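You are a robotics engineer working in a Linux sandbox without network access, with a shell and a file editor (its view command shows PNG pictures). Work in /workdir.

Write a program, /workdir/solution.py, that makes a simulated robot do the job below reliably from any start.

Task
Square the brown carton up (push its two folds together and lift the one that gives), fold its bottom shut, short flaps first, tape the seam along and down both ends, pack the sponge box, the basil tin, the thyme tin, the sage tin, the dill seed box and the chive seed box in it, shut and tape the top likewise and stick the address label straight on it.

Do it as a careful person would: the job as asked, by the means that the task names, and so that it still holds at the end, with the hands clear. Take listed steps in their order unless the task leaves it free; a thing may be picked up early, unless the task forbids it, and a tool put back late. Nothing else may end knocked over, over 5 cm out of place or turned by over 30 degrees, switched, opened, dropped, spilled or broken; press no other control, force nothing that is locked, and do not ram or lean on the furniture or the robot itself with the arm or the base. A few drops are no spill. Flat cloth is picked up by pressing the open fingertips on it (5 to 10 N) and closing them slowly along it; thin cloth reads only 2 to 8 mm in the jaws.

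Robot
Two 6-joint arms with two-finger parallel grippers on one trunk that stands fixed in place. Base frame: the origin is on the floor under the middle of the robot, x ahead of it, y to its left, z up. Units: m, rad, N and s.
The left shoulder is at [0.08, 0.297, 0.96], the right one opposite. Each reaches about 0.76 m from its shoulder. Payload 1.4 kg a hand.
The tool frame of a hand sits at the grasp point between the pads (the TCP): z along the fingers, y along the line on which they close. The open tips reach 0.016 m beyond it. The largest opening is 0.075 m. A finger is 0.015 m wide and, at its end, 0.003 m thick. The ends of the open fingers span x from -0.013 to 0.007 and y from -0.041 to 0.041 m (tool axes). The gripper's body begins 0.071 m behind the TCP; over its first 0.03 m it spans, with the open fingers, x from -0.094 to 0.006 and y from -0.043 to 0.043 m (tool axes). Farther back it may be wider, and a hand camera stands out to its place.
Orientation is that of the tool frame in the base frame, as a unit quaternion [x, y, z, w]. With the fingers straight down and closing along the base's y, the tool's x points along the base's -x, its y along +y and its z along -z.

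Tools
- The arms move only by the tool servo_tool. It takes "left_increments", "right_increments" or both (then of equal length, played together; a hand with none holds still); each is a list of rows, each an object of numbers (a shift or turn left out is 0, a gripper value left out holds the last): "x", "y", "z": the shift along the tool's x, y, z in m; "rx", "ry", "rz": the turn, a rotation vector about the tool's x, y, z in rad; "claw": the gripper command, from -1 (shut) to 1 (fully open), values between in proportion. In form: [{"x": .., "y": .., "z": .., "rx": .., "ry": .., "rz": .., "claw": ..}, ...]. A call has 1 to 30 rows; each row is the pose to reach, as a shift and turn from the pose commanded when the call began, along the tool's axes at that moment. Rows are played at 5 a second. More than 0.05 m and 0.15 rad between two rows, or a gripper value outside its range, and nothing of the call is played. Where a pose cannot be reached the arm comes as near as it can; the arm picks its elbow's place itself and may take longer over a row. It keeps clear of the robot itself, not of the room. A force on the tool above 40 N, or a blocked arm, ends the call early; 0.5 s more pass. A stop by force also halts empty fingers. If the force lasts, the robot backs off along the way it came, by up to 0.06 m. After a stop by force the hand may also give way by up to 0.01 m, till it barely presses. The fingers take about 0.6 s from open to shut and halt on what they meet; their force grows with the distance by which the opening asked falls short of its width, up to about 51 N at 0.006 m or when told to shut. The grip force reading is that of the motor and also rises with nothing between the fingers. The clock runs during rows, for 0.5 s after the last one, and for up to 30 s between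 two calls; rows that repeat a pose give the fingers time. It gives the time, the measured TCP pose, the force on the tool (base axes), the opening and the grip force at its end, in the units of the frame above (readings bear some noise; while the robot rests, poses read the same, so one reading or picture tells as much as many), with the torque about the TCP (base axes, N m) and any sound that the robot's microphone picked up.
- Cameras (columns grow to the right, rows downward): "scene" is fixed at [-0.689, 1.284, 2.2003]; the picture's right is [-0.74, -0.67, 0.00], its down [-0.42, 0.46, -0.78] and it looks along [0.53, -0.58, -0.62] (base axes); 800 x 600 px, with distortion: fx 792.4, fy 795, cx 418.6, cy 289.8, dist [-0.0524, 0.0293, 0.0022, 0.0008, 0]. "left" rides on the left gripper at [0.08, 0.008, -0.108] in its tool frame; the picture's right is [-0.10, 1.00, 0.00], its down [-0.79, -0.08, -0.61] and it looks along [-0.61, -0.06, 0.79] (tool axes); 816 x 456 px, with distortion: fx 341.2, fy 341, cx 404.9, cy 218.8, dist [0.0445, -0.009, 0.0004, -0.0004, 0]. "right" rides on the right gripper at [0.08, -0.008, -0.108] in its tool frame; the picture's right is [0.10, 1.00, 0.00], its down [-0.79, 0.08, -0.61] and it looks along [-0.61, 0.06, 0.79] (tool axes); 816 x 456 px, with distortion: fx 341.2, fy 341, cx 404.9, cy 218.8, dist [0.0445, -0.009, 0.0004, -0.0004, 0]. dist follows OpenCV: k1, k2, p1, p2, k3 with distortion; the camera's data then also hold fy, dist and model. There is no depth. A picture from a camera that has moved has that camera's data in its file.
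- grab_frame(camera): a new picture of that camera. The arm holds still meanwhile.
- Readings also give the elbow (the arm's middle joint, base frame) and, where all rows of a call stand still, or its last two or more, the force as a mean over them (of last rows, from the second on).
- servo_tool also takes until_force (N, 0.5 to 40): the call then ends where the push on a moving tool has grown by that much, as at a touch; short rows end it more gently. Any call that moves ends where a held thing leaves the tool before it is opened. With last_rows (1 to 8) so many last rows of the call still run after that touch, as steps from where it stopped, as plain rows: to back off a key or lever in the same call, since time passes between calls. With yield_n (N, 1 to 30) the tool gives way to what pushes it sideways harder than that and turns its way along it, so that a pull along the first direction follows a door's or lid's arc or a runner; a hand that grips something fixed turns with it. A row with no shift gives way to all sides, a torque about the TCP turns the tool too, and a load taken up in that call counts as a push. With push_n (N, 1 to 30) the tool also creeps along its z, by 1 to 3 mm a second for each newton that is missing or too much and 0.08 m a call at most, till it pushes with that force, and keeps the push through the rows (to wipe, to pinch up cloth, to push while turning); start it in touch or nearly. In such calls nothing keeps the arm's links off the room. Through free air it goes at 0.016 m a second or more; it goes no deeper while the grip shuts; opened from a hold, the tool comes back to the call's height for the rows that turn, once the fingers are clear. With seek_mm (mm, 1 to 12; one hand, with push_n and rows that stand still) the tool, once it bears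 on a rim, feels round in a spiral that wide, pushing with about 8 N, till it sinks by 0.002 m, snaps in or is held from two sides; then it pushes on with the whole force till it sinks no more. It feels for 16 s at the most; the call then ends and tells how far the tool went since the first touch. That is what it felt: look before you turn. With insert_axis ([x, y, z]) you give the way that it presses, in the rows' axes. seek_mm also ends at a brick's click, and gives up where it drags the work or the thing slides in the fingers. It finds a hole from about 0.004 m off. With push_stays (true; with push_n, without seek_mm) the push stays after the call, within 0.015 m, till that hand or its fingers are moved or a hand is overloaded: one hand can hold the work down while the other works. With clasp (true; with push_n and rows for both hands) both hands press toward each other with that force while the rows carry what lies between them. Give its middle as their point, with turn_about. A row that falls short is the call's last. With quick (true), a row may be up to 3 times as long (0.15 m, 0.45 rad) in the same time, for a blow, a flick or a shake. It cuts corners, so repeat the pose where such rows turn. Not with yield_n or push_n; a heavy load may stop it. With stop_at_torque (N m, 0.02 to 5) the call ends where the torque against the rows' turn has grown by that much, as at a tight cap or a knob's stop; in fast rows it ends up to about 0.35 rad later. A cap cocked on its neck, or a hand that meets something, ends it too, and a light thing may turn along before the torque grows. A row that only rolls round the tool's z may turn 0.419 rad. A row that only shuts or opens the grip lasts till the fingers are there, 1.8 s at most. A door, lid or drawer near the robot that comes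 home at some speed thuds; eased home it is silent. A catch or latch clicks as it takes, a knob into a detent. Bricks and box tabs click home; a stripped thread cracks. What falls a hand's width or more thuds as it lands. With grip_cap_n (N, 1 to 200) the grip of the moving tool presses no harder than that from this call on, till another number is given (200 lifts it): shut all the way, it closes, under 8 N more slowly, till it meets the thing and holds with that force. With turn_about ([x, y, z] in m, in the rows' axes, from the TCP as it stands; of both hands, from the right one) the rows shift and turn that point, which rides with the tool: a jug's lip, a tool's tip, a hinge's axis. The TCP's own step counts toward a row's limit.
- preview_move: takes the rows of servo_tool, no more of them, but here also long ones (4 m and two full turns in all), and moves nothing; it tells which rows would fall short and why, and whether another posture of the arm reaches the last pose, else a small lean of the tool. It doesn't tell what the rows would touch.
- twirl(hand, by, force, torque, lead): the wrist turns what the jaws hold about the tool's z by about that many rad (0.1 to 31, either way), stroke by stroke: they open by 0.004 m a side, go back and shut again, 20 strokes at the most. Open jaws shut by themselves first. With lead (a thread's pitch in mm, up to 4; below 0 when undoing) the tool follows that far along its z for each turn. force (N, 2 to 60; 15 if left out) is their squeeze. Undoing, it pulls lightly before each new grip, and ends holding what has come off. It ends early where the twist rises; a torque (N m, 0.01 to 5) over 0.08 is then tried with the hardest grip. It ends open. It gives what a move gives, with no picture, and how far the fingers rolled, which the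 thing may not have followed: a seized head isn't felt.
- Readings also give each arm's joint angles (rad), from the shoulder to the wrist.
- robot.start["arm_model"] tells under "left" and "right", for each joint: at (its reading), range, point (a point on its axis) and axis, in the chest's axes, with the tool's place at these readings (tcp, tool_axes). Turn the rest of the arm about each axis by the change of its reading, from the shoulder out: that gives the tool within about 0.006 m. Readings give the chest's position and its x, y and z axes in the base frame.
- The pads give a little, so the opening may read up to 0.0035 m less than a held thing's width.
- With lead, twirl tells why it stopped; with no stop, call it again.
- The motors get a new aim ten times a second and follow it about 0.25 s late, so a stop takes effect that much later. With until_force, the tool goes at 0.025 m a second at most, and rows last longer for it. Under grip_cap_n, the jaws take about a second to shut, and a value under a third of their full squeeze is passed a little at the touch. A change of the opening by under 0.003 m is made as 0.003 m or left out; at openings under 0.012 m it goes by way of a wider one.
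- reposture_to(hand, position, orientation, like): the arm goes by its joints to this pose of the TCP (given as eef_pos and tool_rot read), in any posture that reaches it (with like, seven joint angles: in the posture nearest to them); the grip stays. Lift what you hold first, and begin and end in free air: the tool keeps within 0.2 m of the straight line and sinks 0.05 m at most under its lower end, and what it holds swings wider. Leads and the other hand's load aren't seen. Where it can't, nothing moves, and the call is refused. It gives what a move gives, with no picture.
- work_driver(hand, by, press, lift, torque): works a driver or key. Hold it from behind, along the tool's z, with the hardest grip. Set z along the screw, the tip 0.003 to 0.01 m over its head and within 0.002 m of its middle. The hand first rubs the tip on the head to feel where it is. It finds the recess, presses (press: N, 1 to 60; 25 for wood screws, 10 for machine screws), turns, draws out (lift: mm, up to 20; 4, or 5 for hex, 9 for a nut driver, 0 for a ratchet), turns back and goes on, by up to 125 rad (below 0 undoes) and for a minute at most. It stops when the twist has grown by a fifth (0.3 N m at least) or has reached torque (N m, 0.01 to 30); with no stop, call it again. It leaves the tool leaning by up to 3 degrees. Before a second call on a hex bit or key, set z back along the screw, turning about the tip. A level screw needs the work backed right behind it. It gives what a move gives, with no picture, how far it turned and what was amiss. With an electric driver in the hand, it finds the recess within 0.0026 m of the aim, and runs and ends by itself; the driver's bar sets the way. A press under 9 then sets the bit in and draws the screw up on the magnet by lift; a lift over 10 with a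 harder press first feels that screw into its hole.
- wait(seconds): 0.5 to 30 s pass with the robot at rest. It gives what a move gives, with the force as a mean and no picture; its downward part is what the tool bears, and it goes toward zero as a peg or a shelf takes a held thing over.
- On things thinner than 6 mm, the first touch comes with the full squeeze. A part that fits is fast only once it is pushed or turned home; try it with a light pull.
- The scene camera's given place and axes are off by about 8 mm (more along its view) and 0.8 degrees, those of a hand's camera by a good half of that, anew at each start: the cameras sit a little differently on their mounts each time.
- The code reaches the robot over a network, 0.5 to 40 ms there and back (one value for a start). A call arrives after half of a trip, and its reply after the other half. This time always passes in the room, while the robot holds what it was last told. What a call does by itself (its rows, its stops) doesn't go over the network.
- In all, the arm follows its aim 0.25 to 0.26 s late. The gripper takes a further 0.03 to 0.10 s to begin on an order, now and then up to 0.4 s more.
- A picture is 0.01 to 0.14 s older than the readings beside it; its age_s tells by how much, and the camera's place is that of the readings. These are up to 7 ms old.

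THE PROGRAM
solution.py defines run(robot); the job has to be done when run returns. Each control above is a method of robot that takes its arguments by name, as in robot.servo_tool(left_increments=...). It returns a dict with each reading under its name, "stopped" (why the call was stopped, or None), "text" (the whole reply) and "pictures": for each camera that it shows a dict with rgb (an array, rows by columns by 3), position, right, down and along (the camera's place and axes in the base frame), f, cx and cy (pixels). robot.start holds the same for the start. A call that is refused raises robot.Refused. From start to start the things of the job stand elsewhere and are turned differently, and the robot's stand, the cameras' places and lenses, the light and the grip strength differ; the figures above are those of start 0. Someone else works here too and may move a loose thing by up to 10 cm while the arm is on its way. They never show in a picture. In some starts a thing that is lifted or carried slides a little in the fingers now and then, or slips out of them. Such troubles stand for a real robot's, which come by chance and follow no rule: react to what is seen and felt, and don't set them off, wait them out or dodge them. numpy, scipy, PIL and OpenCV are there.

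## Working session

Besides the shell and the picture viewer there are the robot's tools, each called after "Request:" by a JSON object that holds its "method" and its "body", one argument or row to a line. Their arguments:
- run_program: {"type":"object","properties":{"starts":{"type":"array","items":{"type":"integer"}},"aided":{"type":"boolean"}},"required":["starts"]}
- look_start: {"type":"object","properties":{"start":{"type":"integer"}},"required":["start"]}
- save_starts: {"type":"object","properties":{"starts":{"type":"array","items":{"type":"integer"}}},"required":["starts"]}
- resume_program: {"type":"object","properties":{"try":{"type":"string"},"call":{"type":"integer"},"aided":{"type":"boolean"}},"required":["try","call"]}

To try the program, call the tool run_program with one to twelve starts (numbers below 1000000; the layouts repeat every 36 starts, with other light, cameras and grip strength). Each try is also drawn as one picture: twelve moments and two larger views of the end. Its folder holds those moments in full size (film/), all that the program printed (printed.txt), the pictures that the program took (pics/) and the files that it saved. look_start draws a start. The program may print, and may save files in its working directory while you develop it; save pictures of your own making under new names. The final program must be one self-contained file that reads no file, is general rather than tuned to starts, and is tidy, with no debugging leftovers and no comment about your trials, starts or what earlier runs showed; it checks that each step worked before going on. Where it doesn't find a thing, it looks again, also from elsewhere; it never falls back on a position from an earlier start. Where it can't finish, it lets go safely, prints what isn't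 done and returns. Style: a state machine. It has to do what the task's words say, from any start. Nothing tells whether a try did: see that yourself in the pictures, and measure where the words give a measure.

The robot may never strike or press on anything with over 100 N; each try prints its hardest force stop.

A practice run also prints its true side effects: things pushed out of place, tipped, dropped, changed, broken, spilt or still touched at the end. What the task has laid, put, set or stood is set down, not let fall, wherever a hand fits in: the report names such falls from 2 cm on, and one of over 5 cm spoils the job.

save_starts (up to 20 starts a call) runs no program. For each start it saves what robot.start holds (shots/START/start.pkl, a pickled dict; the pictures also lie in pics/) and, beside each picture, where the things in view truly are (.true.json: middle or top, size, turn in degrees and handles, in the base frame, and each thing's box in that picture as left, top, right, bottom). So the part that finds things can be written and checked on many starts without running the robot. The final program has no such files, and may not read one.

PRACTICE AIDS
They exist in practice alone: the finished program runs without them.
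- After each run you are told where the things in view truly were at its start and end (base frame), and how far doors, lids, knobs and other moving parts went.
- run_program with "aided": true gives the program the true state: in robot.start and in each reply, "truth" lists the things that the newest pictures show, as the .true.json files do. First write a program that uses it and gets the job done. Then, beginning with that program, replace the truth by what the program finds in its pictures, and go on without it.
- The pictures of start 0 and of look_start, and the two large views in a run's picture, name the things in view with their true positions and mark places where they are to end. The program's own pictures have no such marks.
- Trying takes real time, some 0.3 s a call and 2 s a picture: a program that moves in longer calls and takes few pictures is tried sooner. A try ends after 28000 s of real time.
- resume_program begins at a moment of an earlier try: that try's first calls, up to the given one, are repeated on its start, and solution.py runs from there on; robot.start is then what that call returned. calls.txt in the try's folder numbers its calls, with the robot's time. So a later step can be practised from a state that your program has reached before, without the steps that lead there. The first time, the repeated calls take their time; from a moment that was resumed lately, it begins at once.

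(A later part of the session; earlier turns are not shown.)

```bash
cd /workdir/dev; for f in dev.py cached.py flip1.py up.py fold.py e12.py gun2.py tape.py shove.py turn.py e17.py e22.py; do echo "#### $f"; cat $f; done
```

```text
#### dev.py
# ---- development overlay
import pickle,glob,time
np.set_printoptions(precision=4, suppress=True, linewidth=200)
V=vec
def small(x): return nudge(x)
class DevRig(Rig):
    def __init__(s,robot):
        s.truth={}; s.n=0; s.mem={}; s.marks=[]; Rig.__init__(s,robot); s.note(robot.start)
    def note(s,r):
        for t in r.get('truth') or []: s.truth[t['name']]=t
    def play(s,rows,**k):
        for h in rows[0]:
            m=min(s.margin(h,r[h]) for r in rows[::3]+rows[-1:])
            if m<-0.02: print('  limit',h,round(m,2))
        ok=Rig.play(s,rows,**k); s.note(s.reply)
        if not ok: print('  STOP',s.reply['clock'],s.reply['stopped'],[f'{x}: {s.reply[x]}' for x in s.reply if 'reach' in x])
        if s.reply.get('sound'): print('  sound',s.reply['clock'],s.reply['sound'])
        return ok
    def pic(s,c,tag=''):
        r=s.robot.grab_frame(camera=c); s.note(r); p=r['pictures'][c]
        if c in HANDS:
            C=s.at(c)@camera_mount(c,s.errors[c]); p=dict(p,position=C[:3,3],right=C[:3,0],down=C[:3,1],along=C[:3,2])
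        p['hands']={h:(s.at(h),s.width(h)) for h in HANDS}; p['truth']=r.get('truth'); p['cam']=c; p['tag']=str(tag); s.n+=1; s.fresh=r.get('truth')
        pickle.dump(p,open('shot%02d.pkl'%s.n,'wb')); return p
    def show(s,tag='',hands=HANDS):
        for h in hands:
            T=s.at(h); C=s.aim[h]
            print(f"{tag} {h} p={T[:3,3].round(3)} err={np.round((T[:3,3]-C[:3,3])*1e3)} rot={np.round(deg(rotvec(T[:3,:3]@C[:3,:3].T)))} F={s.force(h)} w={s.width(h)}")
    def gap(s,h,T,width=0.0,ignore=('carton',)):
        sp=s.shape(h,inverse(h,T)[0],width); d={n:(box_distance(sp[:,:3],*b)-sp[:,3]).min() for n,b in s.obstacles.items() if n not in ignore}
        n=min(d,key=d.get); return n,round(d[n]*1e3)
def state(g,tag=''):
    t=g.reply.get('truth') or []; d={x['name']:x for x in t}
    o=' '.join(n.replace('brown carton ','').replace(' flap','').replace(' bottom','B').replace(' top','T').replace(' wall','W')+'=%.0f'%x['now'] for n,x in sorted(d.items()) if 'now' in x)
    c=d.get('brown carton'); print(tag,o,(c['centre'],c['yaw'],c['tilt']) if c else '')
def carton_frame(g):
    t=g.truth['brown carton']; return pose([*t['centre'][:2],TABLE],Rz(rad(t['yaw']+90)))
def tip(C,p,R,off=FINGERTIP): return C@pose(p,R)@pose(-V(*off))
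def world13(g):
    o=g.obstacles
    for n,t in g.truth.items():
        if n.endswith((' tin',' box','board')): o[n]=(pose(t['centre'],Rz(rad(t['yaw']))),V(*t['size'])/2)
    o['gun']=(pose((0.465,-0.31,0.778)),V(0.095,0.063,0.029)); o['handle']=(pose((0.32,-0.33,0.778)),V(0.065,0.013,0.018))
    o['feeder']=(pose((0.42,-0.449,0.787)),V(0.08,0.06,0.038))
    o['poster']=(pose((0.59,0.095,0.74),Rz(rad(16))@Ry(0.33))@pose((0.1,0,0.15)),V(0.1,0.22,0.16)); o['wall']=(pose((0.5,-0.8,1.2)),V(1,0.18,1))
def begin(robot,start=13):
    g=DevRig(robot); g.calibrate(np.array(ERR[start]))
    if robot.start['clock']>0:
        for f in sorted(glob.glob(f'/workdir/runs/*_start{start}/marks.pkl'),reverse=True):
            m=[x for x in pickle.load(open(f,'rb')) if abs(x['clock']-robot.start['clock'])<0.45 and np.allclose(x['pos'],robot.start['right_eef_pos'],atol=2e-3)]
            if m:
                m=m[-1]; g.aim={h:g.true(h,m['told'][h] if 'told' in m else old_told(start,h,m['cmd'][h])) for h in HANDS}; g.mem=m['mem']; g.truth={**m['truth'],**g.truth}; print(' resumed',f[14:17],m['tag']); world13(g)
                g.obstacles={**m.get('obstacles',{}),**{k:g.obstacles[k] for k in ('stand','column','mast','poster')}} if 'obstacles' in m else g.obstacles; g.loads=m.get('loads',g.loads); break
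        else: raise SystemExit('no mark')
    else: world13(g)
    return g
def mark(g,tag):
    g.marks.append(pickle.loads(pickle.dumps(dict(tag=tag,clock=g.reply['clock'],pos=g.reply['right_eef_pos'],told={h:g.told(h,g.aim[h]) for h in HANDS},mem=g.mem,truth=g.truth,obstacles=g.obstacles,loads=g.loads)))); pickle.dump(g.marks,open('marks.pkl','wb')); print('MARK',tag,g.reply['clock'])
def lookat(h,eye,target,roll):
    f=unit(V(*target)-V(*eye)); return pose(eye,axes(f,np.cross(Z+1e-3*X,f))@Rz(roll))@inv(camera_mount(h))
def peek(g,h,eye,target,tag=''):
    """camera at eye with the target in the free part of the picture"""
    other=g.standing(OTHER[h]); best=[]
    for a in np.arange(0,6.28,0.2):
        T=lookat(h,eye,target,a)@camera_mount(h)@pose(R=Rx(-0.3))@inv(camera_mount(h)); q,m=inverse(h,T)
        best.append((min(m-0.08,0)*3+min(g.clearance(h,q,other=other),0.04)*10-0.02*norm(q-inverse(h,g.aim[h])[0]),a,T))
    sc,a,T=max(best,key=lambda x:x[0]); g.travel(h,T); return g.pic(h,tag)
#### cached.py
CAL={
13:([[0.03358, -0.00099, -0.00651, -0.00427, 0.00973, -0.05676, -0.0037, -0.00029, 0.00636, -0.00335, -0.0116, 0.0096], [-0.02505, 0.00456, -0.00723, 0.06889, -0.00892, -0.00881, 0.0029, 0.00342, 0.00554, 0.00747, 0.00491, -0.00377]],(-0.001, 0.009, 0.0015)),
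12:([[-0.00391, 0.00301, -0.00547, 0.02929, -0.0117, -0.0195, 0.00347, -0.00114, -0.00691, 0.00464, 0.00848, 0.00356], [-0.00255, -0.00042, 0.00076, 0.01929, -0.01985, -0.03841, 0.00081, -0.00161, -0.00262, -0.00658, 0.00511, -0.00524]],(0.007, 0.001, 0.002)),
}
ERR={13:[[0.00413, 0.00086, -0.00392, -0.00836, 0.00992, -0.05672, 7e-05, 0.00013, -8e-05, -0.00385, -0.00067, 0.0068, -0.00342, -0.01156, 0.00999], [0.00401, 0.00044, -0.01106, 0.07618, -0.00923, -0.00901, 0.00041, -4e-05, 7e-05, 0.00292, 0.00387, 0.0051, 0.00721, 0.00538, -0.00352]],
12:[[-0.00268, 0.00461, -0.00746, 0.02965, -0.01161, -0.01887, -8e-05, 1e-05, 0.0005, 0.00325, -0.00136, -0.00686, 0.00454, 0.00846, 0.00386], [-0.00297, 0.00013, -0.00099, 0.02038, -0.0199, -0.03816, 0.00034, -2e-05, -0.00039, 0.00086, -0.0017, -0.00266, -0.00658, 0.00506, -0.00533]]}
def old_told(start,h,T):
    def true(T):
        q=inverse(h,T)[0]; return shifted(forward(h,q+np.array(CAL[start][0][HANDS.index(h)][:6])+droop(h,q))@inv(forward(h,q))@T,CAL[start][1])
    G=T
    for _ in range(4): G=G@inv(true(G))@T
    return G
#### flip1.py
HALF=V(0.0785,0.1135,0.0535); FLAP=0.075
def panels(B,up=(0,0,0,0),down=True,skip=()):
    """thin boxes; flap order: near(-X), far(+X), left, right; angle>0 folds inward"""
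    out={}
    for name,a,turn,d,w in zip(('near','far','left','right'),up,(np.pi,0,np.pi/2,-np.pi/2),(0.0768,0.0768,0.1118,0.1118),(0.1135,0.1135,0.0785,0.0785)):
        W=B@pose(R=Rz(turn))@pose((d,0,0))
        out[name+' wall']=(W@pose((0,0,-0.0375*down)),V(0.002,w,0.05+0.0375*down))
        out[name+' flap']=(W@pose((0,0,0.05),Ry(-a))@pose((0,0,0.0375)),V(0.002,w-0.003,0.0375))
    return {k:v for k,v in out.items() if k not in skip}
def cage(h,B,az,cam,y,tilt=0.0,drop=0.0,depth=0.014):
    """B: box frame whose +Z is the flap end; the +X flap is taken. tilt: tool leans out of the flap's plane"""
    s=SIDE[h]; z=V(0,-s*np.sin(az),-np.cos(az)); x=V(0,-s*np.cos(az),np.sin(az))*cam
    return B@pose((0.0768,s*y,0.125),Ry(tilt))@pose((drop,0,-depth),axes(z,x))
def rise(C,goal,a,low=0.125,lift=0.0):
    """box frame when turned by a from lying at C to standing at goal"""
    t=np.clip(a/(np.pi/2),0,1)
    return raised(blend(C,goal,t),0.0785*np.cos(a)+low*np.sin(a)+lift)@pose(R=Ry(a-np.pi/2))
def rise_path(h,C,goal,az,cam,y,p0,low=0.125,w=0.04):
    out=[]
    B=rise(C,goal,0,low)
    out+=[(B,cage(h,B,az,cam,y,p0,0.0,-0.035),w),(B,cage(h,B,az,cam,y,p0,0.0),w)]
    for a in np.linspace(0,p0,3): B=rise(C,goal,a,low); out.append((B,cage(h,B,az,cam,y,p0-a,w/2),w))
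    out.append((B,cage(h,B,az,cam,y),0.0))
    for a in np.linspace(p0,np.pi/2,6)[1:]: B=rise(C,goal,a,low,0.025 if a<1.5 else 0.015); out.append((B,cage(h,B,az,cam,y),0.0))
    out.append((B,cage(h,B,az,cam,y,depth=-0.025),w))
    return out
#### up.py
def stand_up(g,C,goal,low=0.125):
    h=LEFT; path=rise_path(h,C,goal,rad(30),-1,0.04,rad(30),low); P=[T for B,T,w in path]
    g.travel(RIGHT,pose((0.33,-0.25,0.98),DOWN))
    g.travel(h,P[0],0.04); g.move({h:P[1]},speed=0.05,dwell=1); g.show('at',[h]); state(g)
    g.move({h:P[2:5]},speed=0.06); state(g)
    g.move({h:P[5]},speed=0.03,claw={h:-1},dwell=3); g.show('grip',[h]); state(g)
    g.move({h:[raised(P[5],0.02)]+P[6:9]},speed=0.08); state(g); g.show('mid',[h]); g.move({h:P[9:11]},speed=0.08,dwell=1); state(g); g.show('turned',[h])
    g.move({h:raised(P[10],-0.018)},speed=0.03,dwell=1); state(g); g.show('down',[h])
    g.grip(h,0.04); state(g); g.move({h:raised(P[11],-0.012)}); state(g)
    g.obstacles['carton']=(raised(goal,0.125),V(0.08,0.115,0.125))
    g.travel(h,pose((0.33,0.3*SIDE[h],0.98),DOWN))
#### fold.py
def box_frame(g):
    c=g.truth['brown carton']
    return pose(c['centre'],Rz(rad(c['yaw']+90)))@pose((0.0762,0.003,0))
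def short_tip(h,B,a,r=0.052,x=-0.032,lean=rad(25),pitch=rad(0),gap=0.0):
    s=SIDE[h]; n=V(0,s*np.cos(a),np.sin(a)); d=V(0,-s*np.sin(a),np.cos(a))
    p=V(x,s*0.1118,0.05)+d*r+n*(0.005+gap)
    return tip(B,p,Ry(pitch)@Rx(-s*lean)@DOWN)
def lean_for(a): return rad(np.interp(deg(a),[0,90,140,160],[30,15,0,-4]))
def long_tip(h,B,a,e,r=0.05,y=0.0,side=rad(35),gap=0.0):
    """e=+1 far flap, -1 near flap"""
    s=SIDE[h]; n=V(e*np.cos(a),0,np.sin(a)); d=V(-e*np.sin(a),0,np.cos(a))
    p=V(e*0.0768,y,0.05)+d*r+n*(0.002+gap)
    if e>0: return tip(B,p,Ry(-rad(np.interp(deg(a),[0,90],[0,10])))@Rx(-s*side)@DOWN,(0.007,-s*0.003,0.016))
    return tip(B,p,Ry(-rad(np.interp(deg(a),[0,90],[25,15])))@Rx(-s*side)@DOWN@Rz(s*np.pi/2),(0.007,-s*0.003,0.016))
def straddle(h,B,y,z=0.0,side=rad(30),F=0.0):
    s=SIDE[h]; T=tip(B,(0,y,0.057+z),Rx(-s*side)@DOWN@Rz(s*np.pi/2),(0.007,0,0.016))
    return pressing(h,T,-Z*F)
def fold_long(g,B,M=0.27,r=0.061):
    R=B[:3,:3]; side=rad(45); E={LEFT:1,RIGHT:-1}
    def at(h,a,rr,F=0*X,gap=0): return pressing(h,long_tip(h,B,rad(a),E[h],r=rr,side=side,gap=gap),R@(F*(-E[h],1,1)))
    def push(a): return M/r*min(1,a/12)*V(np.cos(rad(a)),0,-np.sin(rad(a))-0.3)
    radius=lambda a:r-0.01*a/90
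    for h in (RIGHT,LEFT):
        o=OTHER[h]; stop=0.035 if h==RIGHT else -0.015
        if h==RIGHT: g.travel(o,at(o,0,stop,gap=0.02),0); g.travel(h,at(h,0,r,gap=0.02),0)
        else: g.move({o:[at(o,0,0.03,gap=0.02),at(o,0,stop,gap=0.02)],h:[at(h,0,r,gap=0.015)]})
        for A in ((0,6,12,20),(30,45),(60,75,90)):
            g.move({h:[at(h,a,radius(a),push(a)) for a in A],o:[at(o,1.6*push(a)[0]*(stop>0),stop,push(a)*(1,0,0)) for a in A]},speed=0.04,dwell=1); state(g,A[-1]); g.show()
        g.move({h:at(h,90,radius(90),-8*Z),o:at(o,0,stop,gap=0.003)},speed=0.04,dwell=1); g.robot.wait(seconds=7); state(g,'held')
        g.move({h:[at(h,a,radius(a)) for a in (80,65,50,35,20)]},speed=0.06,dwell=1); state(g,'free')
#### e12.py
def run(robot):
    g=begin(robot); B=box_frame(g); print(B[:3,3],deg(yaw_of(B))); g.obstacles.pop('carton',None); g.obstacles.update(panels(B))
    def both(a,F=0,**k):
        return {h:pressing(h,short_tip(h,B,rad(a),lean=lean_for(rad(a)),r=np.interp(a,[90,170],[0.052,0.044]),**k),B[:3,:3]@V(0,-SIDE[h]*np.cos(rad(a)),-np.sin(rad(a)))*F) for h in HANDS}
    def arc(a0,a1,F=0,**k): 
        P=[both(a,F,**k) for a in np.linspace(a0,a1,int(abs(a1-a0)/10)+2)]; g.move({h:[p[h] for p in P] for h in HANDS},speed=0.06,dwell=2); state(g,a1)
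    for h,T in both(0,gap=0.025).items(): g.travel(h,T,0)
    arc(0,150,4); robot.wait(seconds=8)
    arc(150,60); mark(g,'short')
    B=box_frame(g); g.obstacles.update(panels(B,(0,0,1.2,1.2)))
    def both(a,F=0,**k): return {h:pressing(h,long_tip(h,B,rad(a),SIDE[h],side=rad(45),**k),B[:3,:3]@V(-SIDE[h]*np.cos(rad(a)),0,-np.sin(rad(a)))*F) for h in HANDS}
    g.move({h:raised(g.aim[h],0.03) for h in HANDS})
    for h,T in both(0,gap=0.02).items(): g.travel(h,T,0)
    arc(0,25,3); g.show(); arc(25,50,3); g.show()
    if g.truth['brown carton front bottom flap']['now']<20: return
    arc(50,92,4); g.show(); arc(92,25); arc(25,92,4); robot.wait(seconds=8); arc(92,25); g.pic('scene'); mark(g,'long')
    B=box_frame(g); g.obstacles.update(panels(B,(0.9,0.9,1.5,1.5)))
    g.move({h:raised(g.aim[h],0.02) for h in HANDS})
    g.travel(RIGHT,pose((0.33,-0.25,0.98),DOWN)); 
    g.travel(LEFT,straddle(LEFT,B,0.02,0.06),0.075); g.move({LEFT:straddle(LEFT,B,0.02,0.01)},speed=0.05); state(g); g.show('',[LEFT])
    g.move({LEFT:straddle(LEFT,B,0.02,0,F=8)},speed=0.05,dwell=2); state(g); g.show('',[LEFT]); g.pic('scene'); g.pic(LEFT); mark(g,'held')
#### gun2.py
ROLLER=V(0.141,-0.050,0); GUN_MASS_AT=V(0.035,0,-0.005); GUN_WEIGHT=V(0,0,2.9)
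def gun_grasp(gx,beta,rev):
    """tool in the gun's frame; beta>0: tool points toward the nose"""
    return pose((gx,-0.017,0.0),Ry(-beta)@DOWN@Rz(np.pi*rev))
def gun_at(S,u,z,lean):
    """S: seam frame (X travel, Z up, origin on the top's middle); roller centre at (u,0,z)"""
    return S@pose((u,0,z),Ry(lean)@np.column_stack([-Z,-X,Y]))@pose(-ROLLER)
GUN_SHAPE=np.r_[balls(grid(np.linspace(-0.137,-0.02,6),[-0.017],[0]),0.017),
                balls([(0.04+0.03*np.cos(a),0.012+0.03*np.sin(a),0) for a in np.arange(0,6.2,0.785)],0.027),
                balls(grid((0.10,0.125),[-0.04],[0]),0.027)]
NAT=gun_grasp(-0.068,0.55,0); REV=gun_grasp(-0.045,0,1)
def carry(G,H,F=0*Z): 
    T=G@H; return pressing(RIGHT,T,GUN_WEIGHT,apply(inv(H),GUN_MASS_AT))@inv(T)@pressing(RIGHT,T,F,apply(inv(H),ROLLER))
def parking(g,home,front=0.23):
    best=[]; boxes=[b for n,b in g.obstacles.items() if n not in ('table','gun','handle','tape board')]
    for x,y,yaw in grid(np.arange(0.26,0.6,0.02),np.arange(-0.5,-0.1,0.02),rad(np.arange(-120,121,10))):
        G=pose((x,y,home[2,3]),Rz(yaw))
        if apply(G,(0.04,0.012,0))[0]<front+0.05 or min(inverse(RIGHT,G@H)[1] for H in (REV,NAT))<0.15: continue
        s=carried(G,GUN_SHAPE); best.append((min((box_distance(s[:,:3],*b)-s[:,3]).min() for b in boxes),x,y,yaw,G))
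    best.sort(key=lambda b:-b[0]); out=[]
    for c,x,y,yaw,G in best[:60]:
        hc=min(g.clearance(RIGHT,inverse(RIGHT,G@H)[0],0.045,ignore=('table','gun','handle','tape board')) for H in (REV,NAT))
        out.append((min(c,hc,0.03)-0.02*norm(G[:3,3]-home[:3,3]),c,hc,x,y,deg(yaw),G))
    out.sort(key=lambda b:-b[0]); print([np.round(o[:6],3) for o in out[:3]]); return out[0][-1]
def gun_truth(g):
    t=[x for x in g.reply.get('truth') or [] if x['name']=='green tape gun']
    if not t: g.pic('scene'); t=[x for x in g.fresh if x['name']=='green tape gun']
    return t[0] if t else None
def inhand(g,H,tag):
    t=gun_truth(g)
    if not t: print(tag,'not seen'); return
    G=g.at(RIGHT)@inv(H); print(tag,'centre',(apply(inv(G),t['centre'])*1e3).round(1),'handle',(apply(inv(G),t['handles'][0])*1e3).round(1),'tilt',t['tilt'],round(deg(np.arccos(G[2,2])),1),g.width(RIGHT))
def gun_obstacles(g,G):
    g.obstacles['gun']=(G@pose((0.065,0,0)),V(0.09,0.063,0.029)); g.obstacles['handle']=(G@pose((-0.087,-0.017,0)),V(0.065,0.013,0.018))
def take(g,G,H):
    T=G@H; g.travel(RIGHT,raised(T,0.07),0.05); g.move({RIGHT:T},speed=0.05,dwell=1); g.grip(RIGHT,0); inhand(g,H,'grip')
    g.obstacles.pop('gun',None); g.obstacles.pop('handle',None); g.loads[RIGHT]=carried(inv(H),GUN_SHAPE)
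def put(g,G,H):
    g.move({RIGHT:carry(raised(G,0.002),H)},speed=0.05); g.move({RIGHT:G@H},speed=0.03,dwell=1); g.grip(RIGHT,0.05); g.move({RIGHT:raised(G@H,0.07)}); g.loads[RIGHT]=np.zeros((0,4)); gun_obstacles(g,G)
#### tape.py
def true_hold(g,H):
    """re-estimate tool-in-gun from the truth (slide along gx, gz, pivot about gy)"""
    t=gun_truth(g); T=g.at(RIGHT)
    def res(x):
        G=T@inv(H)@pose((x[0],0,x[1]),Ry(x[2])); return np.r_[G[:3,3]-t['centre'],apply(G,(-0.093,-0.017,0))-t['handles'][0],0.06*(np.arccos(G[2,2])-rad(t['tilt']))]
    s=least_squares(res,np.zeros(3)); x=s.x; print('  hold',(x*(1e3,1e3,57.3)).round(1),'res',(s.fun*1e3).round(1))
    return H if norm(s.fun)>0.02 else inv(pose((x[0],0,x[1]),Ry(x[2])))@H
def seam(B,top=0.9235): return pose((*B[:2,3],top),Rz(yaw_of(B)+np.pi/2))
def roller(g,S,H): 
    G=inv(S)@g.at(RIGHT)@inv(H); return (apply(G,ROLLER)*1e3).round(1), round(deg(np.arctan2(-G[0,0],-G[2,0])),1), (S[:3,:3].T@g.force(RIGHT)).round(1)
def tstate(g,S,H,tag):
    t={x['name']:x for x in g.reply.get('truth') or []}; c=t.get('brown carton')
    print(tag,*roller(g,S,H),'box',(apply(inv(S),c['centre'])*1e3).round(),c['yaw'],c['tilt'] if c else '',[round(x['now']) for n,x in sorted(t.items()) if 'now' in x],[n for n in t if 'tape' in n and 'gun' not in n and 'board' not in n]) if c else print(tag,*roller(g,S,H))
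def tidy(g): g.obstacles={k:v for k,v in g.obstacles.items() if k in ('table','stand','column','mast','poster','wall','feeder','gun','handle') or k.endswith(('tin','box','board'))}
def corner_hold(g,B,path,top=0.919,n=1500):
    rng=np.random.default_rng(0); other=np.concatenate([g.shape(RIGHT,inverse(RIGHT,T)[0],0.022) for T in path])
    g.obstacles['carton']=(pose((*B[:2,3],top-0.09),B[:3,:3]),V(0.0785,0.1135,0.087))
    def P(x): return pose((*B[:2,3],top),B[:3,:3])@pose((x[0],x[1],0),Rz(x[2])@Ry(x[3])@DOWN@Rz(x[4]))@pose(-FINGERTIP)
    def score(x):
        q,m=inverse(LEFT,P(x))
        if m<0: return -1
        sp=g.shape(LEFT,q,0); far=norm(sp[:,:3]-apply(P(x),FINGERTIP),axis=1); hi=sp[far>0.04]
        D=cdist(sp[:,:3],other[:,:3])-sp[:,3:]-other[:,3]; D[far<0.06]+=0.02
        return min(m*0.2,g.clearance(LEFT,q,0,ignore=('carton',)),D.min(),(box_distance(hi[:,:3],*g.obstacles['carton'])-hi[:,3]).min()*3)
    lo,hi=V(0.055,0.0,-2,0,-3.1),V(0.066,0.095,2.5,1.3,3.1)
    xs=rng.uniform(lo,hi,(n,5)); sc=[score(x) for x in xs]; out=[]
    for i in np.argsort(sc)[::-1][:3]:
        x,s=xs[i],sc[i]
        for k in range(120):
            y=np.clip(x+rng.normal(0,0.04,5)*(hi-lo),lo,hi); t=score(y)
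            if t>s: x,s=y,t
        out.append((s,x))
    s,x=max(out,key=lambda o:o[0]); print('  corner',round(s*1e3),(x*(1e3,1e3,57.3,57.3,57.3)).round()); return P(x)
#### shove.py
END,WALL=0.1135,0.0785
def crease(g,expect=None): return expect if expect is not None and type(g.robot).__name__=="Fake" else box_frame(g)@pose((0,0,0.05))
def end_tips(B,gap=0.0,force=0.0,depth=0.022):
    return {h:pressing(h,tip(B,(0,s*(END+0.003+gap),-depth),Ry(-0.4+0.3*s)@Rx(-s*rad(15))@DOWN),B[:3,1]*-s*force) for h,s in SIDE.items()}
def shove(g,B,goal):
    for h,T in end_tips(B,0.025,depth=-0.01).items(): g.travel(h,T,0)
    g.move(end_tips(B,0.015))
    g.move(end_tips(B,0,3),speed=0.04,dwell=1); state(g,'pinch')
    P=[end_tips(blend(B,goal,t),0,3) for t in np.linspace(0,1,6)[1:]]
    g.move({h:[p[h] for p in P] for h in HANDS},speed=0.06,turn=0.3,dwell=2); state(g,'moved')
    g.move(end_tips(goal,0.015),speed=0.05); g.move(end_tips(goal,0.025,depth=-0.02)); state(g,'off')
def parked(home,yaw=rad(60)): return home@pose((-0.12,0.015,0),Rz(yaw))@pose((-0.04,-0.012,0))
def corner(B,F=0.0,gap=0.0):
    T=B@pose((0.062,0.08,0.004+0.006+gap),Rz(rad(55))@Ry(rad(64))@DOWN@Rz(rad(120)))@pose(-FINGERTIP)
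    return pressing(LEFT,T,-Z*F)
#### turn.py
def axle(C,p,pitch,gap=0.0,F=0.0):
    """C: frame on the table; p: (x,z) of the axle"""
    return {h:pressing(h,tip(C,(p[0]-0.004*s,s*(0.1155+gap),p[1]),Ry(pitch)@Rx(-s*rad(38))@DOWN),C[:3,1]*-s*F+Z*0.07*F) for h,s in SIDE.items()}
def quarter(g,C,start,high,end,x1,p0=rad(-55),p1=rad(10),F=8):
    P=[axle(C,start,p0,0.02),axle(C,(x1,end),p1,0.02)]
    print([[(g.gap(h,p[h]),round(g.margin(h,p[h]),2)) for h in HANDS] for p in P])
    for h,T in P[0].items(): g.travel(h,T,0)
    def rep(tag):
        c=g.truth['brown carton']; print(tag,c['centre'],c['yaw'],c['tilt'],c['foot_top_z'],[(apply(g.at(h),FINGERTIP)*1e3).round() for h in HANDS])
    g.move(axle(C,start,p0,0,F),speed=0.05,dwell=1); rep('clasp')
    for t in (0.35,0.7,1):
        g.move(axle(C,(start[0]+(x1-start[0])*t*0.7,start[1]+(high-start[1])*t),p0+(p1-p0)*t,0,F),speed=0.04,turn=0.3); rep(t)
    g.pic('scene')
    g.move(axle(C,(x1,end+0.015),p1,0,F),speed=0.04); rep('low'); g.move(axle(C,(x1,end-0.002),p1,0,F),speed=0.03,dwell=1); rep('down')
    g.move(P[1],speed=0.05); rep('off')
def strad(B,y,z=0.0,F=0.0,side=0.0): return pressing(LEFT,tip(B,(0,y,0.004+z),Rx(-rad(15))@DOWN@Rz(np.pi/2),(0.007,0,0.016)),-Z*F-B[:3,1]*side)
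def tape(g,B,H,deep=0.066):
    S=B@pose((0,0,0.003),Rz(np.pi/2))
    def gun(u,z,lean=0,F=(0,0,0)): return carry(gun_at(S,u,z,rad(lean)),H,S[:3,:3]@F)
    g.travel(LEFT,strad(B,0.05,0.06),0.055); g.move({LEFT:strad(B,0.05,0.01)},speed=0.05); g.move({LEFT:strad(B,0.05,F=20)},speed=0.05,dwell=2); tstate(g,S,H,'straddle')
    g.move({RIGHT:[gun(-0.14,-0.06),gun(-0.125,-0.06,0,(6.5,0,0))],LEFT:[strad(B,0.05,F=20),strad(B,0.05,F=20,side=4)]},speed=0.04,dwell=2); tstate(g,S,H,'wall')
    g.move({RIGHT:gun(-0.125,-0.008,0,(6.5,0,0))},speed=0.03,dwell=1); tstate(g,S,H,'edge')
    g.move({RIGHT:[gun(-0.128,-0.004),gun(-0.128,0.012),gun(-0.108,0.018),gun(-0.102,0.0115,0,(0,0,-7))],LEFT:strad(B,0.05,F=20)},speed=0.04,dwell=1); tstate(g,S,H,'top')
    g.move({RIGHT:gun(-0.05,0.0115,0,(0,0,-7))},speed=0.03,dwell=1); tstate(g,S,H,'top2')
    g.move({LEFT:strad(B,0.05,0.06)},speed=0.06); tstate(g,S,H,'off'); g.obstacles.pop('flaps')
    g.travel(LEFT,corner(B,gap=0.025),0); g.move({LEFT:[corner(B,2),corner(B,24)]},speed=0.06,dwell=2); g.show('hold',[LEFT]); tstate(g,S,H,'held')
    mark(g,'corner')
    g.move({RIGHT:[gun(0.03,0.0115,26,(0,0,-7)),gun(0.105,0.0115,52,(0,0,-7))]},speed=0.05,turn=0.3,dwell=1); tstate(g,S,H,'end')
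    g.move({RIGHT:[gun(0.11,0.014,52),gun(0.129,0.012,52),gun(0.13,-0.008,52),gun(0.125,-0.012,52,(-5.5,0,0))]},speed=0.04,dwell=1); tstate(g,S,H,'wall2')
    g.move({RIGHT:gun(0.125,-deep,52,(-5.5,0,0))},speed=0.03,dwell=1); tstate(g,S,H,'down'); mark(g,'down')
    for l in (40,33):
        g.move({RIGHT:gun(0.125,-deep,l,(-5.5,0,0))},speed=0.04,turn=0.25,dwell=2); tstate(g,S,H,l)
    g.move({RIGHT:[gun(0.135,-deep,36),gun(0.17,-0.04,36)]},speed=0.05,dwell=1); tstate(g,S,H,'away'); g.pic('scene'); mark(g,'cut')
    g.move({LEFT:[corner(B,2),corner(B,gap=0.04)]},speed=0.08)
#### e17.py
END,WALL=0.1135,0.0785
def crease(g): return box_frame(g)@pose((0,0,0.05))
def end_tips(B,gap=0.0,force=0.0,depth=0.022):
    return {h:pressing(h,tip(B,(0,s*(END+0.003+gap),-depth),Ry(-0.4+0.3*s)@Rx(-s*rad(15))@DOWN),B[:3,1]*-s*force) for h,s in SIDE.items()}
def shove(g,B,goal):
    for h,T in end_tips(B,0.025,depth=-0.01).items(): g.travel(h,T,0)
    g.move(end_tips(B,0.015))
    g.move(end_tips(B,0,3),speed=0.04,dwell=1); state(g,'pinch')
    P=[end_tips(blend(B,goal,t),0,3) for t in np.linspace(0,1,6)[1:]]
    g.move({h:[p[h] for p in P] for h in HANDS},speed=0.06,turn=0.3,dwell=2); state(g,'moved')
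    g.move(end_tips(goal,0.015),speed=0.05); g.move(end_tips(goal,0.025,depth=-0.02)); state(g,'off')
def parked(home,yaw=rad(60)): return home@pose((-0.12,0.015,0),Rz(yaw))@pose((-0.04,-0.012,0))
def corner(B,F=0.0,gap=0.0):
    T=B@pose((0.062,0.08,0.004+0.006+gap),Rz(rad(55))@Ry(rad(64))@DOWN@Rz(rad(120)))@pose(-FINGERTIP)
    return pressing(LEFT,T,-Z*F)
def run(robot):
    g=begin(robot); tidy(g); B=crease(g); home=pose((0.407,-0.313,0.778)); print(B[:3,3],deg(yaw_of(B)))
    g.obstacles['carton']=(raised(B,-0.06),V(0.08,0.115,0.116))
    g.travel(LEFT,pose((0.33,0.25,0.98),DOWN),0)
    goal=pose((0.44,-0.04,B[2,3]),Rz(rad(50))); g.obstacles['carton']=(raised(B,-0.09),V(0.08,0.115,0.09)); g.obstacles['flaps']=(raised(B,0.025),V(0.06,0.113,0.027))
    shove(g,B,goal); B=crease(g); print(B[:3,3],deg(yaw_of(B)))
    g.obstacles['carton']=(raised(B,-0.09),V(0.08,0.115,0.09)); g.obstacles['flaps']=(raised(B,0.025),V(0.06,0.113,0.027))
    P=parked(home)
    take(g,home,NAT); g.move({RIGHT:carry(raised(home,0.03),NAT)},speed=0.06); inhand(g,NAT,'up')
    g.move({RIGHT:[carry(raised(blend(home,P,t),0.03),NAT) for t in (0.25,0.5,0.75,1)]},speed=0.08); inhand(g,NAT,'over'); put(g,P,NAT); t=gun_truth(g); print(P[:3,3],deg(yaw_of(P)),t)
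    g.pic('scene'); mark(g,'parked')
    P=pose(t['centre'],Rz(rad(t['yaw'])))
    take(g,P,REV); g.move({RIGHT:carry(raised(P,0.06),REV)},speed=0.08); inhand(g,REV,'up')
    S=seam(B,0.919)
    g.travel(RIGHT,carry(gun_at(S,-0.16,-0.03,0),REV),speed=0.15); inhand(g,REV,'ready'); g.show('',[RIGHT])
    g.mem['H']=true_hold(g,REV); Bc=box_frame(g)
    g.travel(LEFT,straddle(LEFT,Bc,0.07,0.06),0.055); g.move({LEFT:straddle(LEFT,Bc,0.07,0.01)},speed=0.05); g.move({LEFT:straddle(LEFT,Bc,0.07,0,F=16)},speed=0.05,dwell=2); state(g,'straddle')
    g.pic('scene'); mark(g,'ready')
#### e22.py
def run(robot):
    g=begin(robot); B=crease(g); home=pose((0.407,-0.313,0.778))
    g.obstacles['carton']=(raised(B,-0.09),V(0.08,0.115,0.09)); g.obstacles['flaps']=(raised(B,0.025),V(0.06,0.113,0.027))
    P=parked(home)
    take(g,P,REV); g.move({RIGHT:carry(raised(P,0.06),REV)},speed=0.08)
    g.travel(RIGHT,carry(gun_at(seam(B,0.919),-0.16,-0.05,0),REV),speed=0.15)
    H=g.mem['H']=true_hold(g,REV); tape(g,B,H)
    g.travel(LEFT,pose((0.33,0.42,0.98),DOWN))
    g.travel(RIGHT,carry(raised(P,0.05),H),speed=0.17); put(g,P,H); B=crease(g)
    goal=pose((0.44,-0.01,B[2,3])); shove(g,B,goal); B=crease(g,goal); print(B[:3,3],deg(yaw_of(B)))
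    g.obstacles['carton']=(raised(B,-0.09),V(0.08,0.115,0.09))
    for h,s in SIDE.items(): peek(g,h,apply(B,(-0.08,s*0.26,0.08)),apply(B,(0,s*0.11,-0.06)))
    mark(g,'back')
    C=pose((*B[:2,3],TABLE),B[:3,:3]); quarter(g,C,(-0.055,0.125),0.195,0.1335,0.0); mark(g,'lying')
    g.obstacles['carton']=(C@pose((-0.035,0,0.0785)),V(0.09,0.115,0.08))
    quarter(g,C,(-0.04,0.0785),0.138,0.097,-0.02,p0=rad(-30),p1=rad(10)); mark(g,'upright'); g.pic('scene')
```

```bash
cd /workdir/dev; for f in sq.py e6.py e13.py e14.py fake.py world.py lay.py mk.sh call.sh sm.py cal.py; do echo "#### $f"; cat $f; done; ls ../runs | tail -5
```

```text
#### sq.py
RL=Ry(-0.15)@DOWN
def square0(g):
    C=carton_frame(g)
    def fold(y,z,F,t,h): return loaded(h,tip(C,(-0.01,y,z),Rx(t)@RL),C[:3,:3]@V(*F))
    R=lambda y,z,f=0,t=0.5:fold(y,z,(0,f,0),t,'right')
    L=lambda y,z,f=0,t=0.5:fold(y,z,(0,-f,0),-t,'left')
    g.go(left=L(0.14,0.1),right=R(-0.275,0.1,0,0),joint=True,claw=-1)
    g.go(left=L(0.14,0.003),right=R(-0.275,0.004,0,0),v=0.08)
    g.go(right=R(-0.245,0.004,1,0),v=0.03); g.go(right=R(-0.255,0.004,0,0.4),v=0.03)
    C=carton_frame(g)
    zl,zr=0.002,0.007
    g.go(left=L(0.117,zl),right=R(-0.267,zr),v=0.03,dwell=1)
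    g.go(left=L(0.112,zl,4),right=R(-0.262,zr,4),v=0.03,dwell=1)
    g.go(left=L(0.112,zl,12),right=R(-0.262,zr+0.008,12),v=0.03,dwell=2)
    def arc(a,f):
        a=rad(a); s=0; c=V(0,-0.11-0.152*np.cos(a),0.002+0.152*np.sin(a)); d=unit(V(0,0.112,0.002)-c)
        return fold(0.112+s,zl,-d*f,-0.5,'left'),fold(c[1]+s,c[2],d*f,0.5+0.1*a,'right')
    P=[arc(a,f) for a,f in ((9,17),(15,18),(25,17),(35,14),(45,10),(55,7),(65,5),(75,3))]
    g.go(left=[p[0] for p in P],right=[p[1] for p in P],v=0.04,dwell=2)
    g.mem['C']=C; state(g); mark(g,'75')
#### e6.py
def run(robot):
    g=begin(robot); C=g.mem['C']
    def fold(y,z,F,t,h): return loaded(h,tip(C,(-0.01,y,z),Rx(t)@RL),C[:3,:3]@V(*F))
    def arc(a,F,dy=0):
        a=rad(a); c=V(0,-0.11-0.152*np.cos(a),0.002+0.152*np.sin(a))
        return fold(c[1]+dy,c[2],(0,*F),0.63,'right')
    def rep(tag):
        c=g.truth['brown carton']; print(tag,[t['now'] for t in g.r['truth'] if t['name'].endswith('wall')][:1],g.force('right'),(apply(inv(C)@g.at('right'),(0,0,0.016))*1e3).round(1),c['centre'],c['yaw'],c['tilt'])
    s=-0.12
    g.go(left=fold(0.112+s,0.003,(0,-3,0),-0.5,'left'),right=arc(75,(3,-1),s),v=0.05); rep('shift')
    g.go(right=arc(88,(3,-3),s),v=0.04); rep(88)
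    g.go(right=arc(88,(3,-10),s),v=0.04); rep(88)
    g.go(left=[fold(0.15+s,0.03,(0,0,0),-0.5,'left'),fold(0.26,0.2,(0,0,0),-0.5,'left')],v=0.1); rep('left off')
    for a,F in ((100,(2,-9)),(112,(1,-7)),(125,(0,-5)),(140,(0,-4)),(150,(0,-3))):
        g.go(right=arc(a,F,s),v=0.05); rep(a)
    g.pic('scene'); g.pic('right')
    for a in (135,120,105,90,75):
        g.go(right=shifted(arc(a,(0,0),s),V(0,-0.003,0.005)),v=0.06); rep(a)
    g.go(right=shifted(g.cmd['right'],V(0,-0.08,0.05))); g.pic('scene'); state(g); mark(g,'over')
#### e13.py
def run(robot):
    g=begin(robot); B=box_frame(g); g.obstacles.update(panels(B,(0,0,1.5,1.5))); g.move({h:raised(g.aim[h],0.03) for h in HANDS})
    fold_long(g,B); B=box_frame(g); g.obstacles.update(panels(B,(0.9,0.9,1.5,1.5)))
    g.move({RIGHT:shifted(g.aim[RIGHT],V(-0.02,-0.02,0.02)),LEFT:raised(g.aim[LEFT],0.02)})
    g.travel(RIGHT,pose((0.33,-0.25,0.98),DOWN)); g.travel(LEFT,straddle(LEFT,B,0.02,0.07),0.075); g.pic('scene'); mark(g,'long')
    g.move({LEFT:straddle(LEFT,B,0.02,0.01)},speed=0.05); state(g); g.show('',[LEFT])
    g.move({LEFT:straddle(LEFT,B,0.02,0,F=10)},speed=0.05,dwell=2); state(g); g.show('',[LEFT]); g.pic('scene'); g.pic(LEFT); mark(g,'held')
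    T=g.aim[LEFT]
    for d in (0.01,0.02,0.03,0.045,0.06,0): g.move({LEFT:shifted(T,-B[:3,1]*d)},speed=0.03,dwell=3); state(g,d); g.show('',[LEFT])
#### e14.py
def run(robot):
    g=begin(robot); B=box_frame(g); home=pose((0.407,-0.313,0.778)); g.obstacles['carton']=(raised(B,-0.01),V(0.08,0.115,0.116))
    P=parking(g,home)
    take(g,home,NAT); g.move({RIGHT:carry(raised(home,0.09),NAT)},speed=0.08); inhand(g,NAT,'up')
    g.travel(RIGHT,carry(raised(P,0.06),NAT)); inhand(g,NAT,'over'); put(g,P,NAT); t=gun_truth(g); print(P[:3,3],deg(yaw_of(P)),t)
    g.pic('scene'); mark(g,'parked')
    take(g,P,REV); g.move({RIGHT:carry(raised(P,0.06),REV)},speed=0.08); inhand(g,REV,'up')
    S=pose((*B[:2,3],0.923),Rz(yaw_of(B)+np.pi/2))
    g.travel(RIGHT,carry(gun_at(S,-0.16,-0.02,0),REV),speed=0.15); inhand(g,REV,'ready'); g.show('',[RIGHT]); g.pic('scene'); g.pic(RIGHT); g.pic(LEFT); mark(g,'ready')
#### fake.py
"""offline kinematic robot: python dev/fake.py RUN TAG  (runs solution.py from that mark)"""
import sys,pickle,os,numpy as np,time
from scipy.spatial.transform import Rotation as Ro
sys.path.insert(0,'/workdir'); import solution as S
class Fake:
    Refused=RuntimeError
    def __init__(s,run,tag):
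        start=int(run.split('start')[1]); m=[x for x in pickle.load(open(f'/workdir/runs/{run}/marks.pkl','rb')) if x['tag']==tag][-1]
        s.clock=m['clock']; s.T={h:np.eye(4) for h in S.HANDS}; s.w={h:0.0 for h in S.HANDS}; s.truth=list(m['truth'].values()); s.start=s.rep()
        s.T={h:m['told'][h] if 'told' in m else S.old_told(start,h,m['cmd'][h]) for h in S.HANDS}; s.start=s.rep(); s.start['right_eef_pos']=m['pos']; s.log=[]
    def rep(s):
        r=dict(clock=s.clock,stopped=None,text='',truth=s.truth)
        for h,T in s.T.items():
            r[h+'_eef_pos']=T[:3,3].tolist(); r[h+'_tool_rot']=Ro.from_matrix(T[:3,:3]).as_quat().tolist(); r[h+'_gripper_width']=s.w[h]; r[h+'_contact_force']=[0,0,0]; r[h+'_grasp_force']=0; r[h+'_wrist_torque']=[0,0,0]
        return r
    def servo_tool(s,**k):
        for h in S.HANDS:
            rows=k.get(h+'_increments')
            if not rows: continue
            last=T0=s.T[h]
            for r in rows:
                T=T0@S.nudge([r.get(a,0) for a in ('x','y','z','rx','ry','rz')]); d,a=S.apart(last,T); last=T
                if d>0.05 or a>0.15: print('  FAKE: row too long',h,round(d,3),round(a,3))
                if 'claw' in r: s.w[h]=(r['claw']+1)*0.0375
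            s.T[h]=T; n=len(rows)
        s.clock+=0.2*n+0.5; return s.rep()
    def wait(s,seconds): return s.rep()
    def grab_frame(s,camera):
        r=s.rep(); r['pictures']={camera:dict(rgb=np.zeros((4,4,3),np.uint8))}; return r
if __name__=='__main__':
    os.makedirs('/tmp/fake',exist_ok=True); os.chdir('/tmp/fake'); t=time.time(); r=Fake(sys.argv[1],sys.argv[2]); S.run(r); print('clock',r.clock,'cpu',time.time()-t)
#### world.py
import sys; sys.path[:0]=['/tmp','/workdir/dev']
from S import *
from lay import layout
class R0: start={h+k:v for h in HANDS for k,v in (('_eef_pos',[0.3,0.3*SIDE[h],1]),('_tool_rot',[0,1,0,0]),('_gripper_width',0.075))}
POST=pickle.load(open('/workdir/dev/posters.pkl','rb'))
def world(s):
    d=layout(s); g=Rig(R0); o=g.obstacles
    c=d.get('brown carton',dict(centre={5:[0.5,0.19],17:[0.42,0.06]}.get(s),yaw=-90)); C=pose((*c['centre'][:2],TABLE),Rz(rad(c['yaw']+90)))
    L=d.get('address label',dict(centre=[0.45,-0.5],yaw=-90)); home=pose((*L['centre'][:2],0.778),Rz(rad(L['yaw']+90)))@pose((0.005,0.137,0))
    o['feeder']=(home@pose((0.008,-0.137,0.01)),V(0.075,0.06,0.039)); o['tape board']=(home@pose((0,-0.068,-0.0335)),V(0.165,0.135,0.0045))
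    wy=apply(home,[(-0.165,-0.203,0),(0.165,-0.203,0)])[:,1].min()-0.065; o['wall']=(pose((0.5,wy-0.2,1.2)),V(1,0.2,1))
    b=d.get('goods board',dict(centre=[0.47,C[1,3]+0.27],yaw=90)); G=pose((*b['centre'][:2],0.7445),Rz(rad(b['yaw'])))
    o['goods board']=(G,V(0.095,0.135,0.0045)); o['goods']=(raised(G,0.025),V(0.088,0.115,0.022))
    p=POST[s]; o['poster']=(pose((p[0],p[1],TABLE),Rz(p[2])@Ry(rad(30)))@pose((0.1,0,0.15)),V(0.1,0.215,0.155))
    return g,C,home
#### lay.py
import json,pickle,numpy as np
def layout(s):
    d={}
    for c in ('scene','left','right'):
        for t in json.load(open(f'/workdir/shots/{s}/pics/000_{c}.true.json'))['things']: d[t['name']]=t
    return d
if __name__=='__main__':
    for n,t in layout(13).items(): print({k:v for k,v in t.items() if k!='box'})
    print(pickle.load(open('/workdir/dev/posters.pkl','rb')).__class__)
#### mk.sh
#!/bin/bash
cd /workdir; cat src/[a-d]_*.py dev/cached.py dev/dev.py "$@" > solution.py
#### call.sh
#!/bin/bash
# dev/call.sh RUN -> marks with call numbers
python - "$1" <<'P'
import sys,glob,pickle,re
r=sorted(glob.glob(f'/workdir/runs/{sys.argv[1]}*'))[-1]; L=open(r+'/calls.txt').read().splitlines()
for m in pickle.load(open(r+'/marks.pkl','rb')):
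    print(m['tag'],m['clock'],[l[:60] for l in L if any(abs(float(x)-m['clock'])<0.11 for x in re.findall(r'\d+\.\d+',l)[:1])])
P
#### sm.py
import sys; sys.path.insert(0,'/workdir/dev')
from vis import *
import glob,argparse
from PIL import ImageDraw
a=argparse.ArgumentParser(); a.add_argument('run'); a.add_argument('ks',nargs='*',type=int); a.add_argument('-c',type=int,default=2); a.add_argument('-s',type=float,default=1.0); a.add_argument('-g',type=float,default=0.7); a.add_argument('-crop',type=int,nargs=4)
a=a.parse_args()
a.run='' if a.run=='.' else a.run
run=sorted(glob.glob(f'/workdir/runs/{a.run}*'))[-1].split('/')[-1]
ks=a.ks or sorted(int(f.split('shot')[-1][:-4]) for f in glob.glob(f'/workdir/runs/{run}/shot*.pkl'))
import os; os.path.exists('/tmp/m.png') and os.remove('/tmp/m.png')
ims=[]
for k in ks:
    p=shot(run,k); im=Image.fromarray((255*(p['rgb']/255.)**a.g).astype('uint8'))
    if p['cam']!='scene':
        if p['down'][2]>0: im=im.rotate(180)
    elif a.crop: im=im.crop(a.crop); im=im.resize((int(im.width*456/im.height),456),Image.BICUBIC)
    else: im=im.resize((608,456),Image.LANCZOS)
    im=im.resize((int(im.width*a.s),int(im.height*a.s)),Image.LANCZOS); ImageDraw.Draw(im).text((3,3),f"{k} {p['cam']} {p.get('tag','')}",fill=(255,255,0)); ims.append(im)
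w=max(i.width for i in ims); h=max(i.height for i in ims); W=Image.new('RGB',(w*a.c,h*((len(ims)+a.c-1)//a.c)))
for i,im in enumerate(ims): W.paste(im,((i%a.c)*w,(i//a.c)*h))
W.save('/tmp/m.png')
#### cal.py
# ---------------------------------------------------------------- calibration
def gravity_torques(h,q):
    (sh,el,fa,w),B,T=chain(h,q); s=SIDE[h]
    across=B[:,1]; palm=w+T[:3,:3]@V(0.005,0,0.07)
    loads=[((sh+el)/2,1.4,1),((el+fa)/2,1.0,2),((fa+w)/2,0.45,3),(w,0.4,4),(palm,0.75,5)]
    axes=[(sh,V(0,0,0)),(sh,across),(el,across),(fa,across),(w,s*B[:,0]),(w,s*T[:3,2])]
    return np.array([sum(np.cross(c-o,V(0,0,-9.81*m))@a for c,m,k in loads if k>=j) for j,(o,a) in enumerate(axes)])
GIVE=rad(V(0,0.03,0.03,0.3,0.3,0)); PLAY=rad(V(0,0.05,0.1,0.15,0.15,0.15))
def droop(h,q):
    t=gravity_torques(h,q); return GIVE*t+PLAY*np.tanh(t/0.05)
def normalised(pic,uv):
    K=np.array([[pic['f'],0,pic['cx']],[0,pic['fy'],pic['cy']],[0,0,1]])
    return cv2.undistortPoints(np.array(uv,float).reshape(-1,1,2),K,np.array(pic['dist'])).reshape(-1,2)
def find_tracks(shots):
    sift=cv2.SIFT_create(nfeatures=2500,contrastThreshold=0.012)
    grey=[cv2.cvtColor(s['pic']['rgb'],cv2.COLOR_RGB2GRAY) for s in shots]
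    free={}
    for h in HANDS:
        a=np.array([g for g,s in zip(grey,shots) if s['hand']==h])
        m=(np.percentile(a,80,axis=0)<0.55*np.median(a)+15).astype('uint8'); m[420:]=1
        free[h]=cv2.resize(1-cv2.dilate(m,np.ones((11,11))),None,fx=2,fy=2,interpolation=cv2.INTER_NEAREST)
    spots,marks=[],[]
    for g,s in zip(grey,shots):
        g=cv2.resize(np.clip(g*(120/np.median(g)),0,255).astype('uint8'),None,fx=2,fy=2,interpolation=cv2.INTER_CUBIC)
        k,d=sift.detectAndCompute(g,free[s['hand']])
        spots.append(normalised(s['pic'],np.array([x.pt for x in k])/2-0.375)); marks.append(np.sqrt(d/d.sum(1,keepdims=True)))
    root={}
    def find(a):
        while root.setdefault(a,a)!=a: a=root[a]
        return a
    for i in range(len(shots)):
        for j in range(i):
            S=marks[i]@marks[j].T; best=S.argmax(1); rows=np.arange(len(S)); top=S[rows,best]
            mutual=S.argmax(0)[best]==rows; S[rows,best]=0
            good=np.flatnonzero(mutual&(1-top<0.6*(1-S.max(1))))
            if len(good)<15: continue
            _,ok=cv2.findEssentialMat(spots[i][good],spots[j][best[good]],np.eye(3),cv2.RANSAC,0.999,0.8/341)
            if ok is None or ok.sum()<12: continue
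            for a in good[ok.ravel()>0]: root[find((i,a))]=find((j,best[a]))
    groups={}
    for a in list(root): groups.setdefault(find(a),[]).append(a)
    return [[(i,*spots[i][k]) for i,k in g] for g in groups.values() if len({i for i,_ in g})==len(g)>=3]
PRIOR=np.r_[rad([1.2,0.4,0.5,2.5,1.5,1.5]),[0.003,0.003,0.004],rad([0.6,0.6,0.6])]
JITTER=np.r_[[0.0005]*3,rad([0.08]*3)]
def small(x): return pose(x[:3],rv(x[3:]))
def camera_pose(h,q,x): return fk(h,q+x[:6]+droop(h,q))@mount(h)@small(x[6:])
def adjust(shots,tracks,verbose=False):
    n=len(shots); arm=[HANDS.index(s['hand']) for s in shots]
    x=np.zeros((2,12)); jit=np.zeros((n,6))
    def cameras(): return np.array([camera_pose(s['hand'],s['q'],x[a])@small(j) for s,a,j in zip(shots,arm,jit)])
    C=cameras(); X=[]; obs=[]
    for t in tracks:
        t=np.array(t); i=t[:,0].astype(int)
        d=np.einsum('nij,nj->ni',C[i,:3,:3],np.c_[t[:,1:],np.ones(len(t))]); d/=np.linalg.norm(d,axis=1)[:,None]
        Q=np.eye(3)-d[:,:,None]*d[:,None,:]
        if np.linalg.eigvalsh(Q.sum(0))[0]<0.02: continue
        p=np.linalg.solve(Q.sum(0),np.einsum('nij,nj->i',Q,C[i,:3,3]))
        if 0.2<p[0]<1.2 and 0.6<p[2]<1.3 and (((p-C[i,:3,3])*d).sum(1)>0.1).all():
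            obs+=[(k,len(X),u,v) for k,u,v in t]; X.append(p)
    obs=np.array(obs); X=np.array(X); I,J,U=obs[:,0].astype(int),obs[:,1].astype(int),obs[:,2:]
    sigma=np.r_[PRIOR,PRIOR,np.tile(JITTER,n)]; px=0.5/341
    for it in range(25):
        C=cameras(); c=np.einsum('nji,nj->ni',C[I,:3,:3],X[J]-C[I,:3,3]); c[:,2]=np.maximum(c[:,2],0.05)
        r=(c[:,:2]/c[:,2:]-U)/px; size=np.linalg.norm(r,axis=1); w=1/(1+(size/max(1.2,60*0.7**it))**2)
        D=np.zeros((len(c),2,3)); D[:,0,0]=D[:,1,1]=1/c[:,2]; D[:,:,2]=-c[:,:2]/c[:,2:]**2; D/=px
        Jc=np.concatenate([-D,np.cross(D,c[:,None,:])],axis=2); Jp=D@C[I,:3,:3].transpose(0,2,1)
        Hp=np.zeros((len(X),3,3))+np.eye(3)*10; gp=np.zeros((len(X),3)); Hc=np.zeros((n,6,6)); gc=np.zeros((n,6)); E=np.zeros((len(X),n,6,3))
        Wc=(Jc*w[:,None,None]).transpose(0,2,1); Wp=(Jp*w[:,None,None]).transpose(0,2,1)
        np.add.at(Hp,J,Wp@Jp); np.add.at(gp,J,(Wp@r[:,:,None])[...,0]); np.add.at(Hc,I,Wc@Jc); np.add.at(gc,I,(Wc@r[:,:,None])[...,0]); E[J,I]=Wc@Jp
        E=E.reshape(len(X),n*6,3); Hi=np.linalg.inv(Hp); EH=E@Hi
        H=block_diag(*Hc)-np.tensordot(EH,E,([0,2],[0,2])); g=gc.ravel()-np.einsum('pij,pj->i',EH,gp)
        M=np.c_[np.zeros((n*6,24)),np.eye(n*6)]
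        for k,(s,a) in enumerate(zip(shots,arm)):
            back=inv(camera_pose(s['hand'],s['q'],x[a]))
            for m in range(12):
                d=back@camera_pose(s['hand'],s['q'],x[a]+np.eye(12)[m]*1e-5); M[k*6:k*6+6,a*12+m]=np.r_[d[:3,3],logr(d[:3,:3])]/1e-5
        A=M.T@H@M+np.diag(sigma**-2.); step=-np.linalg.solve(A,M.T@g+np.r_[x.ravel(),jit.ravel()]/sigma**2)
        x+=step[:24].reshape(2,12); jit+=step[24:].reshape(n,6)
        X-=np.einsum('pij,pj->pi',Hi,gp+np.einsum('pji,j->pi',E,M@step))
    return x,dict(X=X,C=cameras(),jit=jit,cov=np.linalg.inv(A)[:24,:24],px=np.median(size)*0.5,count=np.bincount(I,w>0.5,n))
061_start13
062_start13
063_start13
064_start13
065_start13
```

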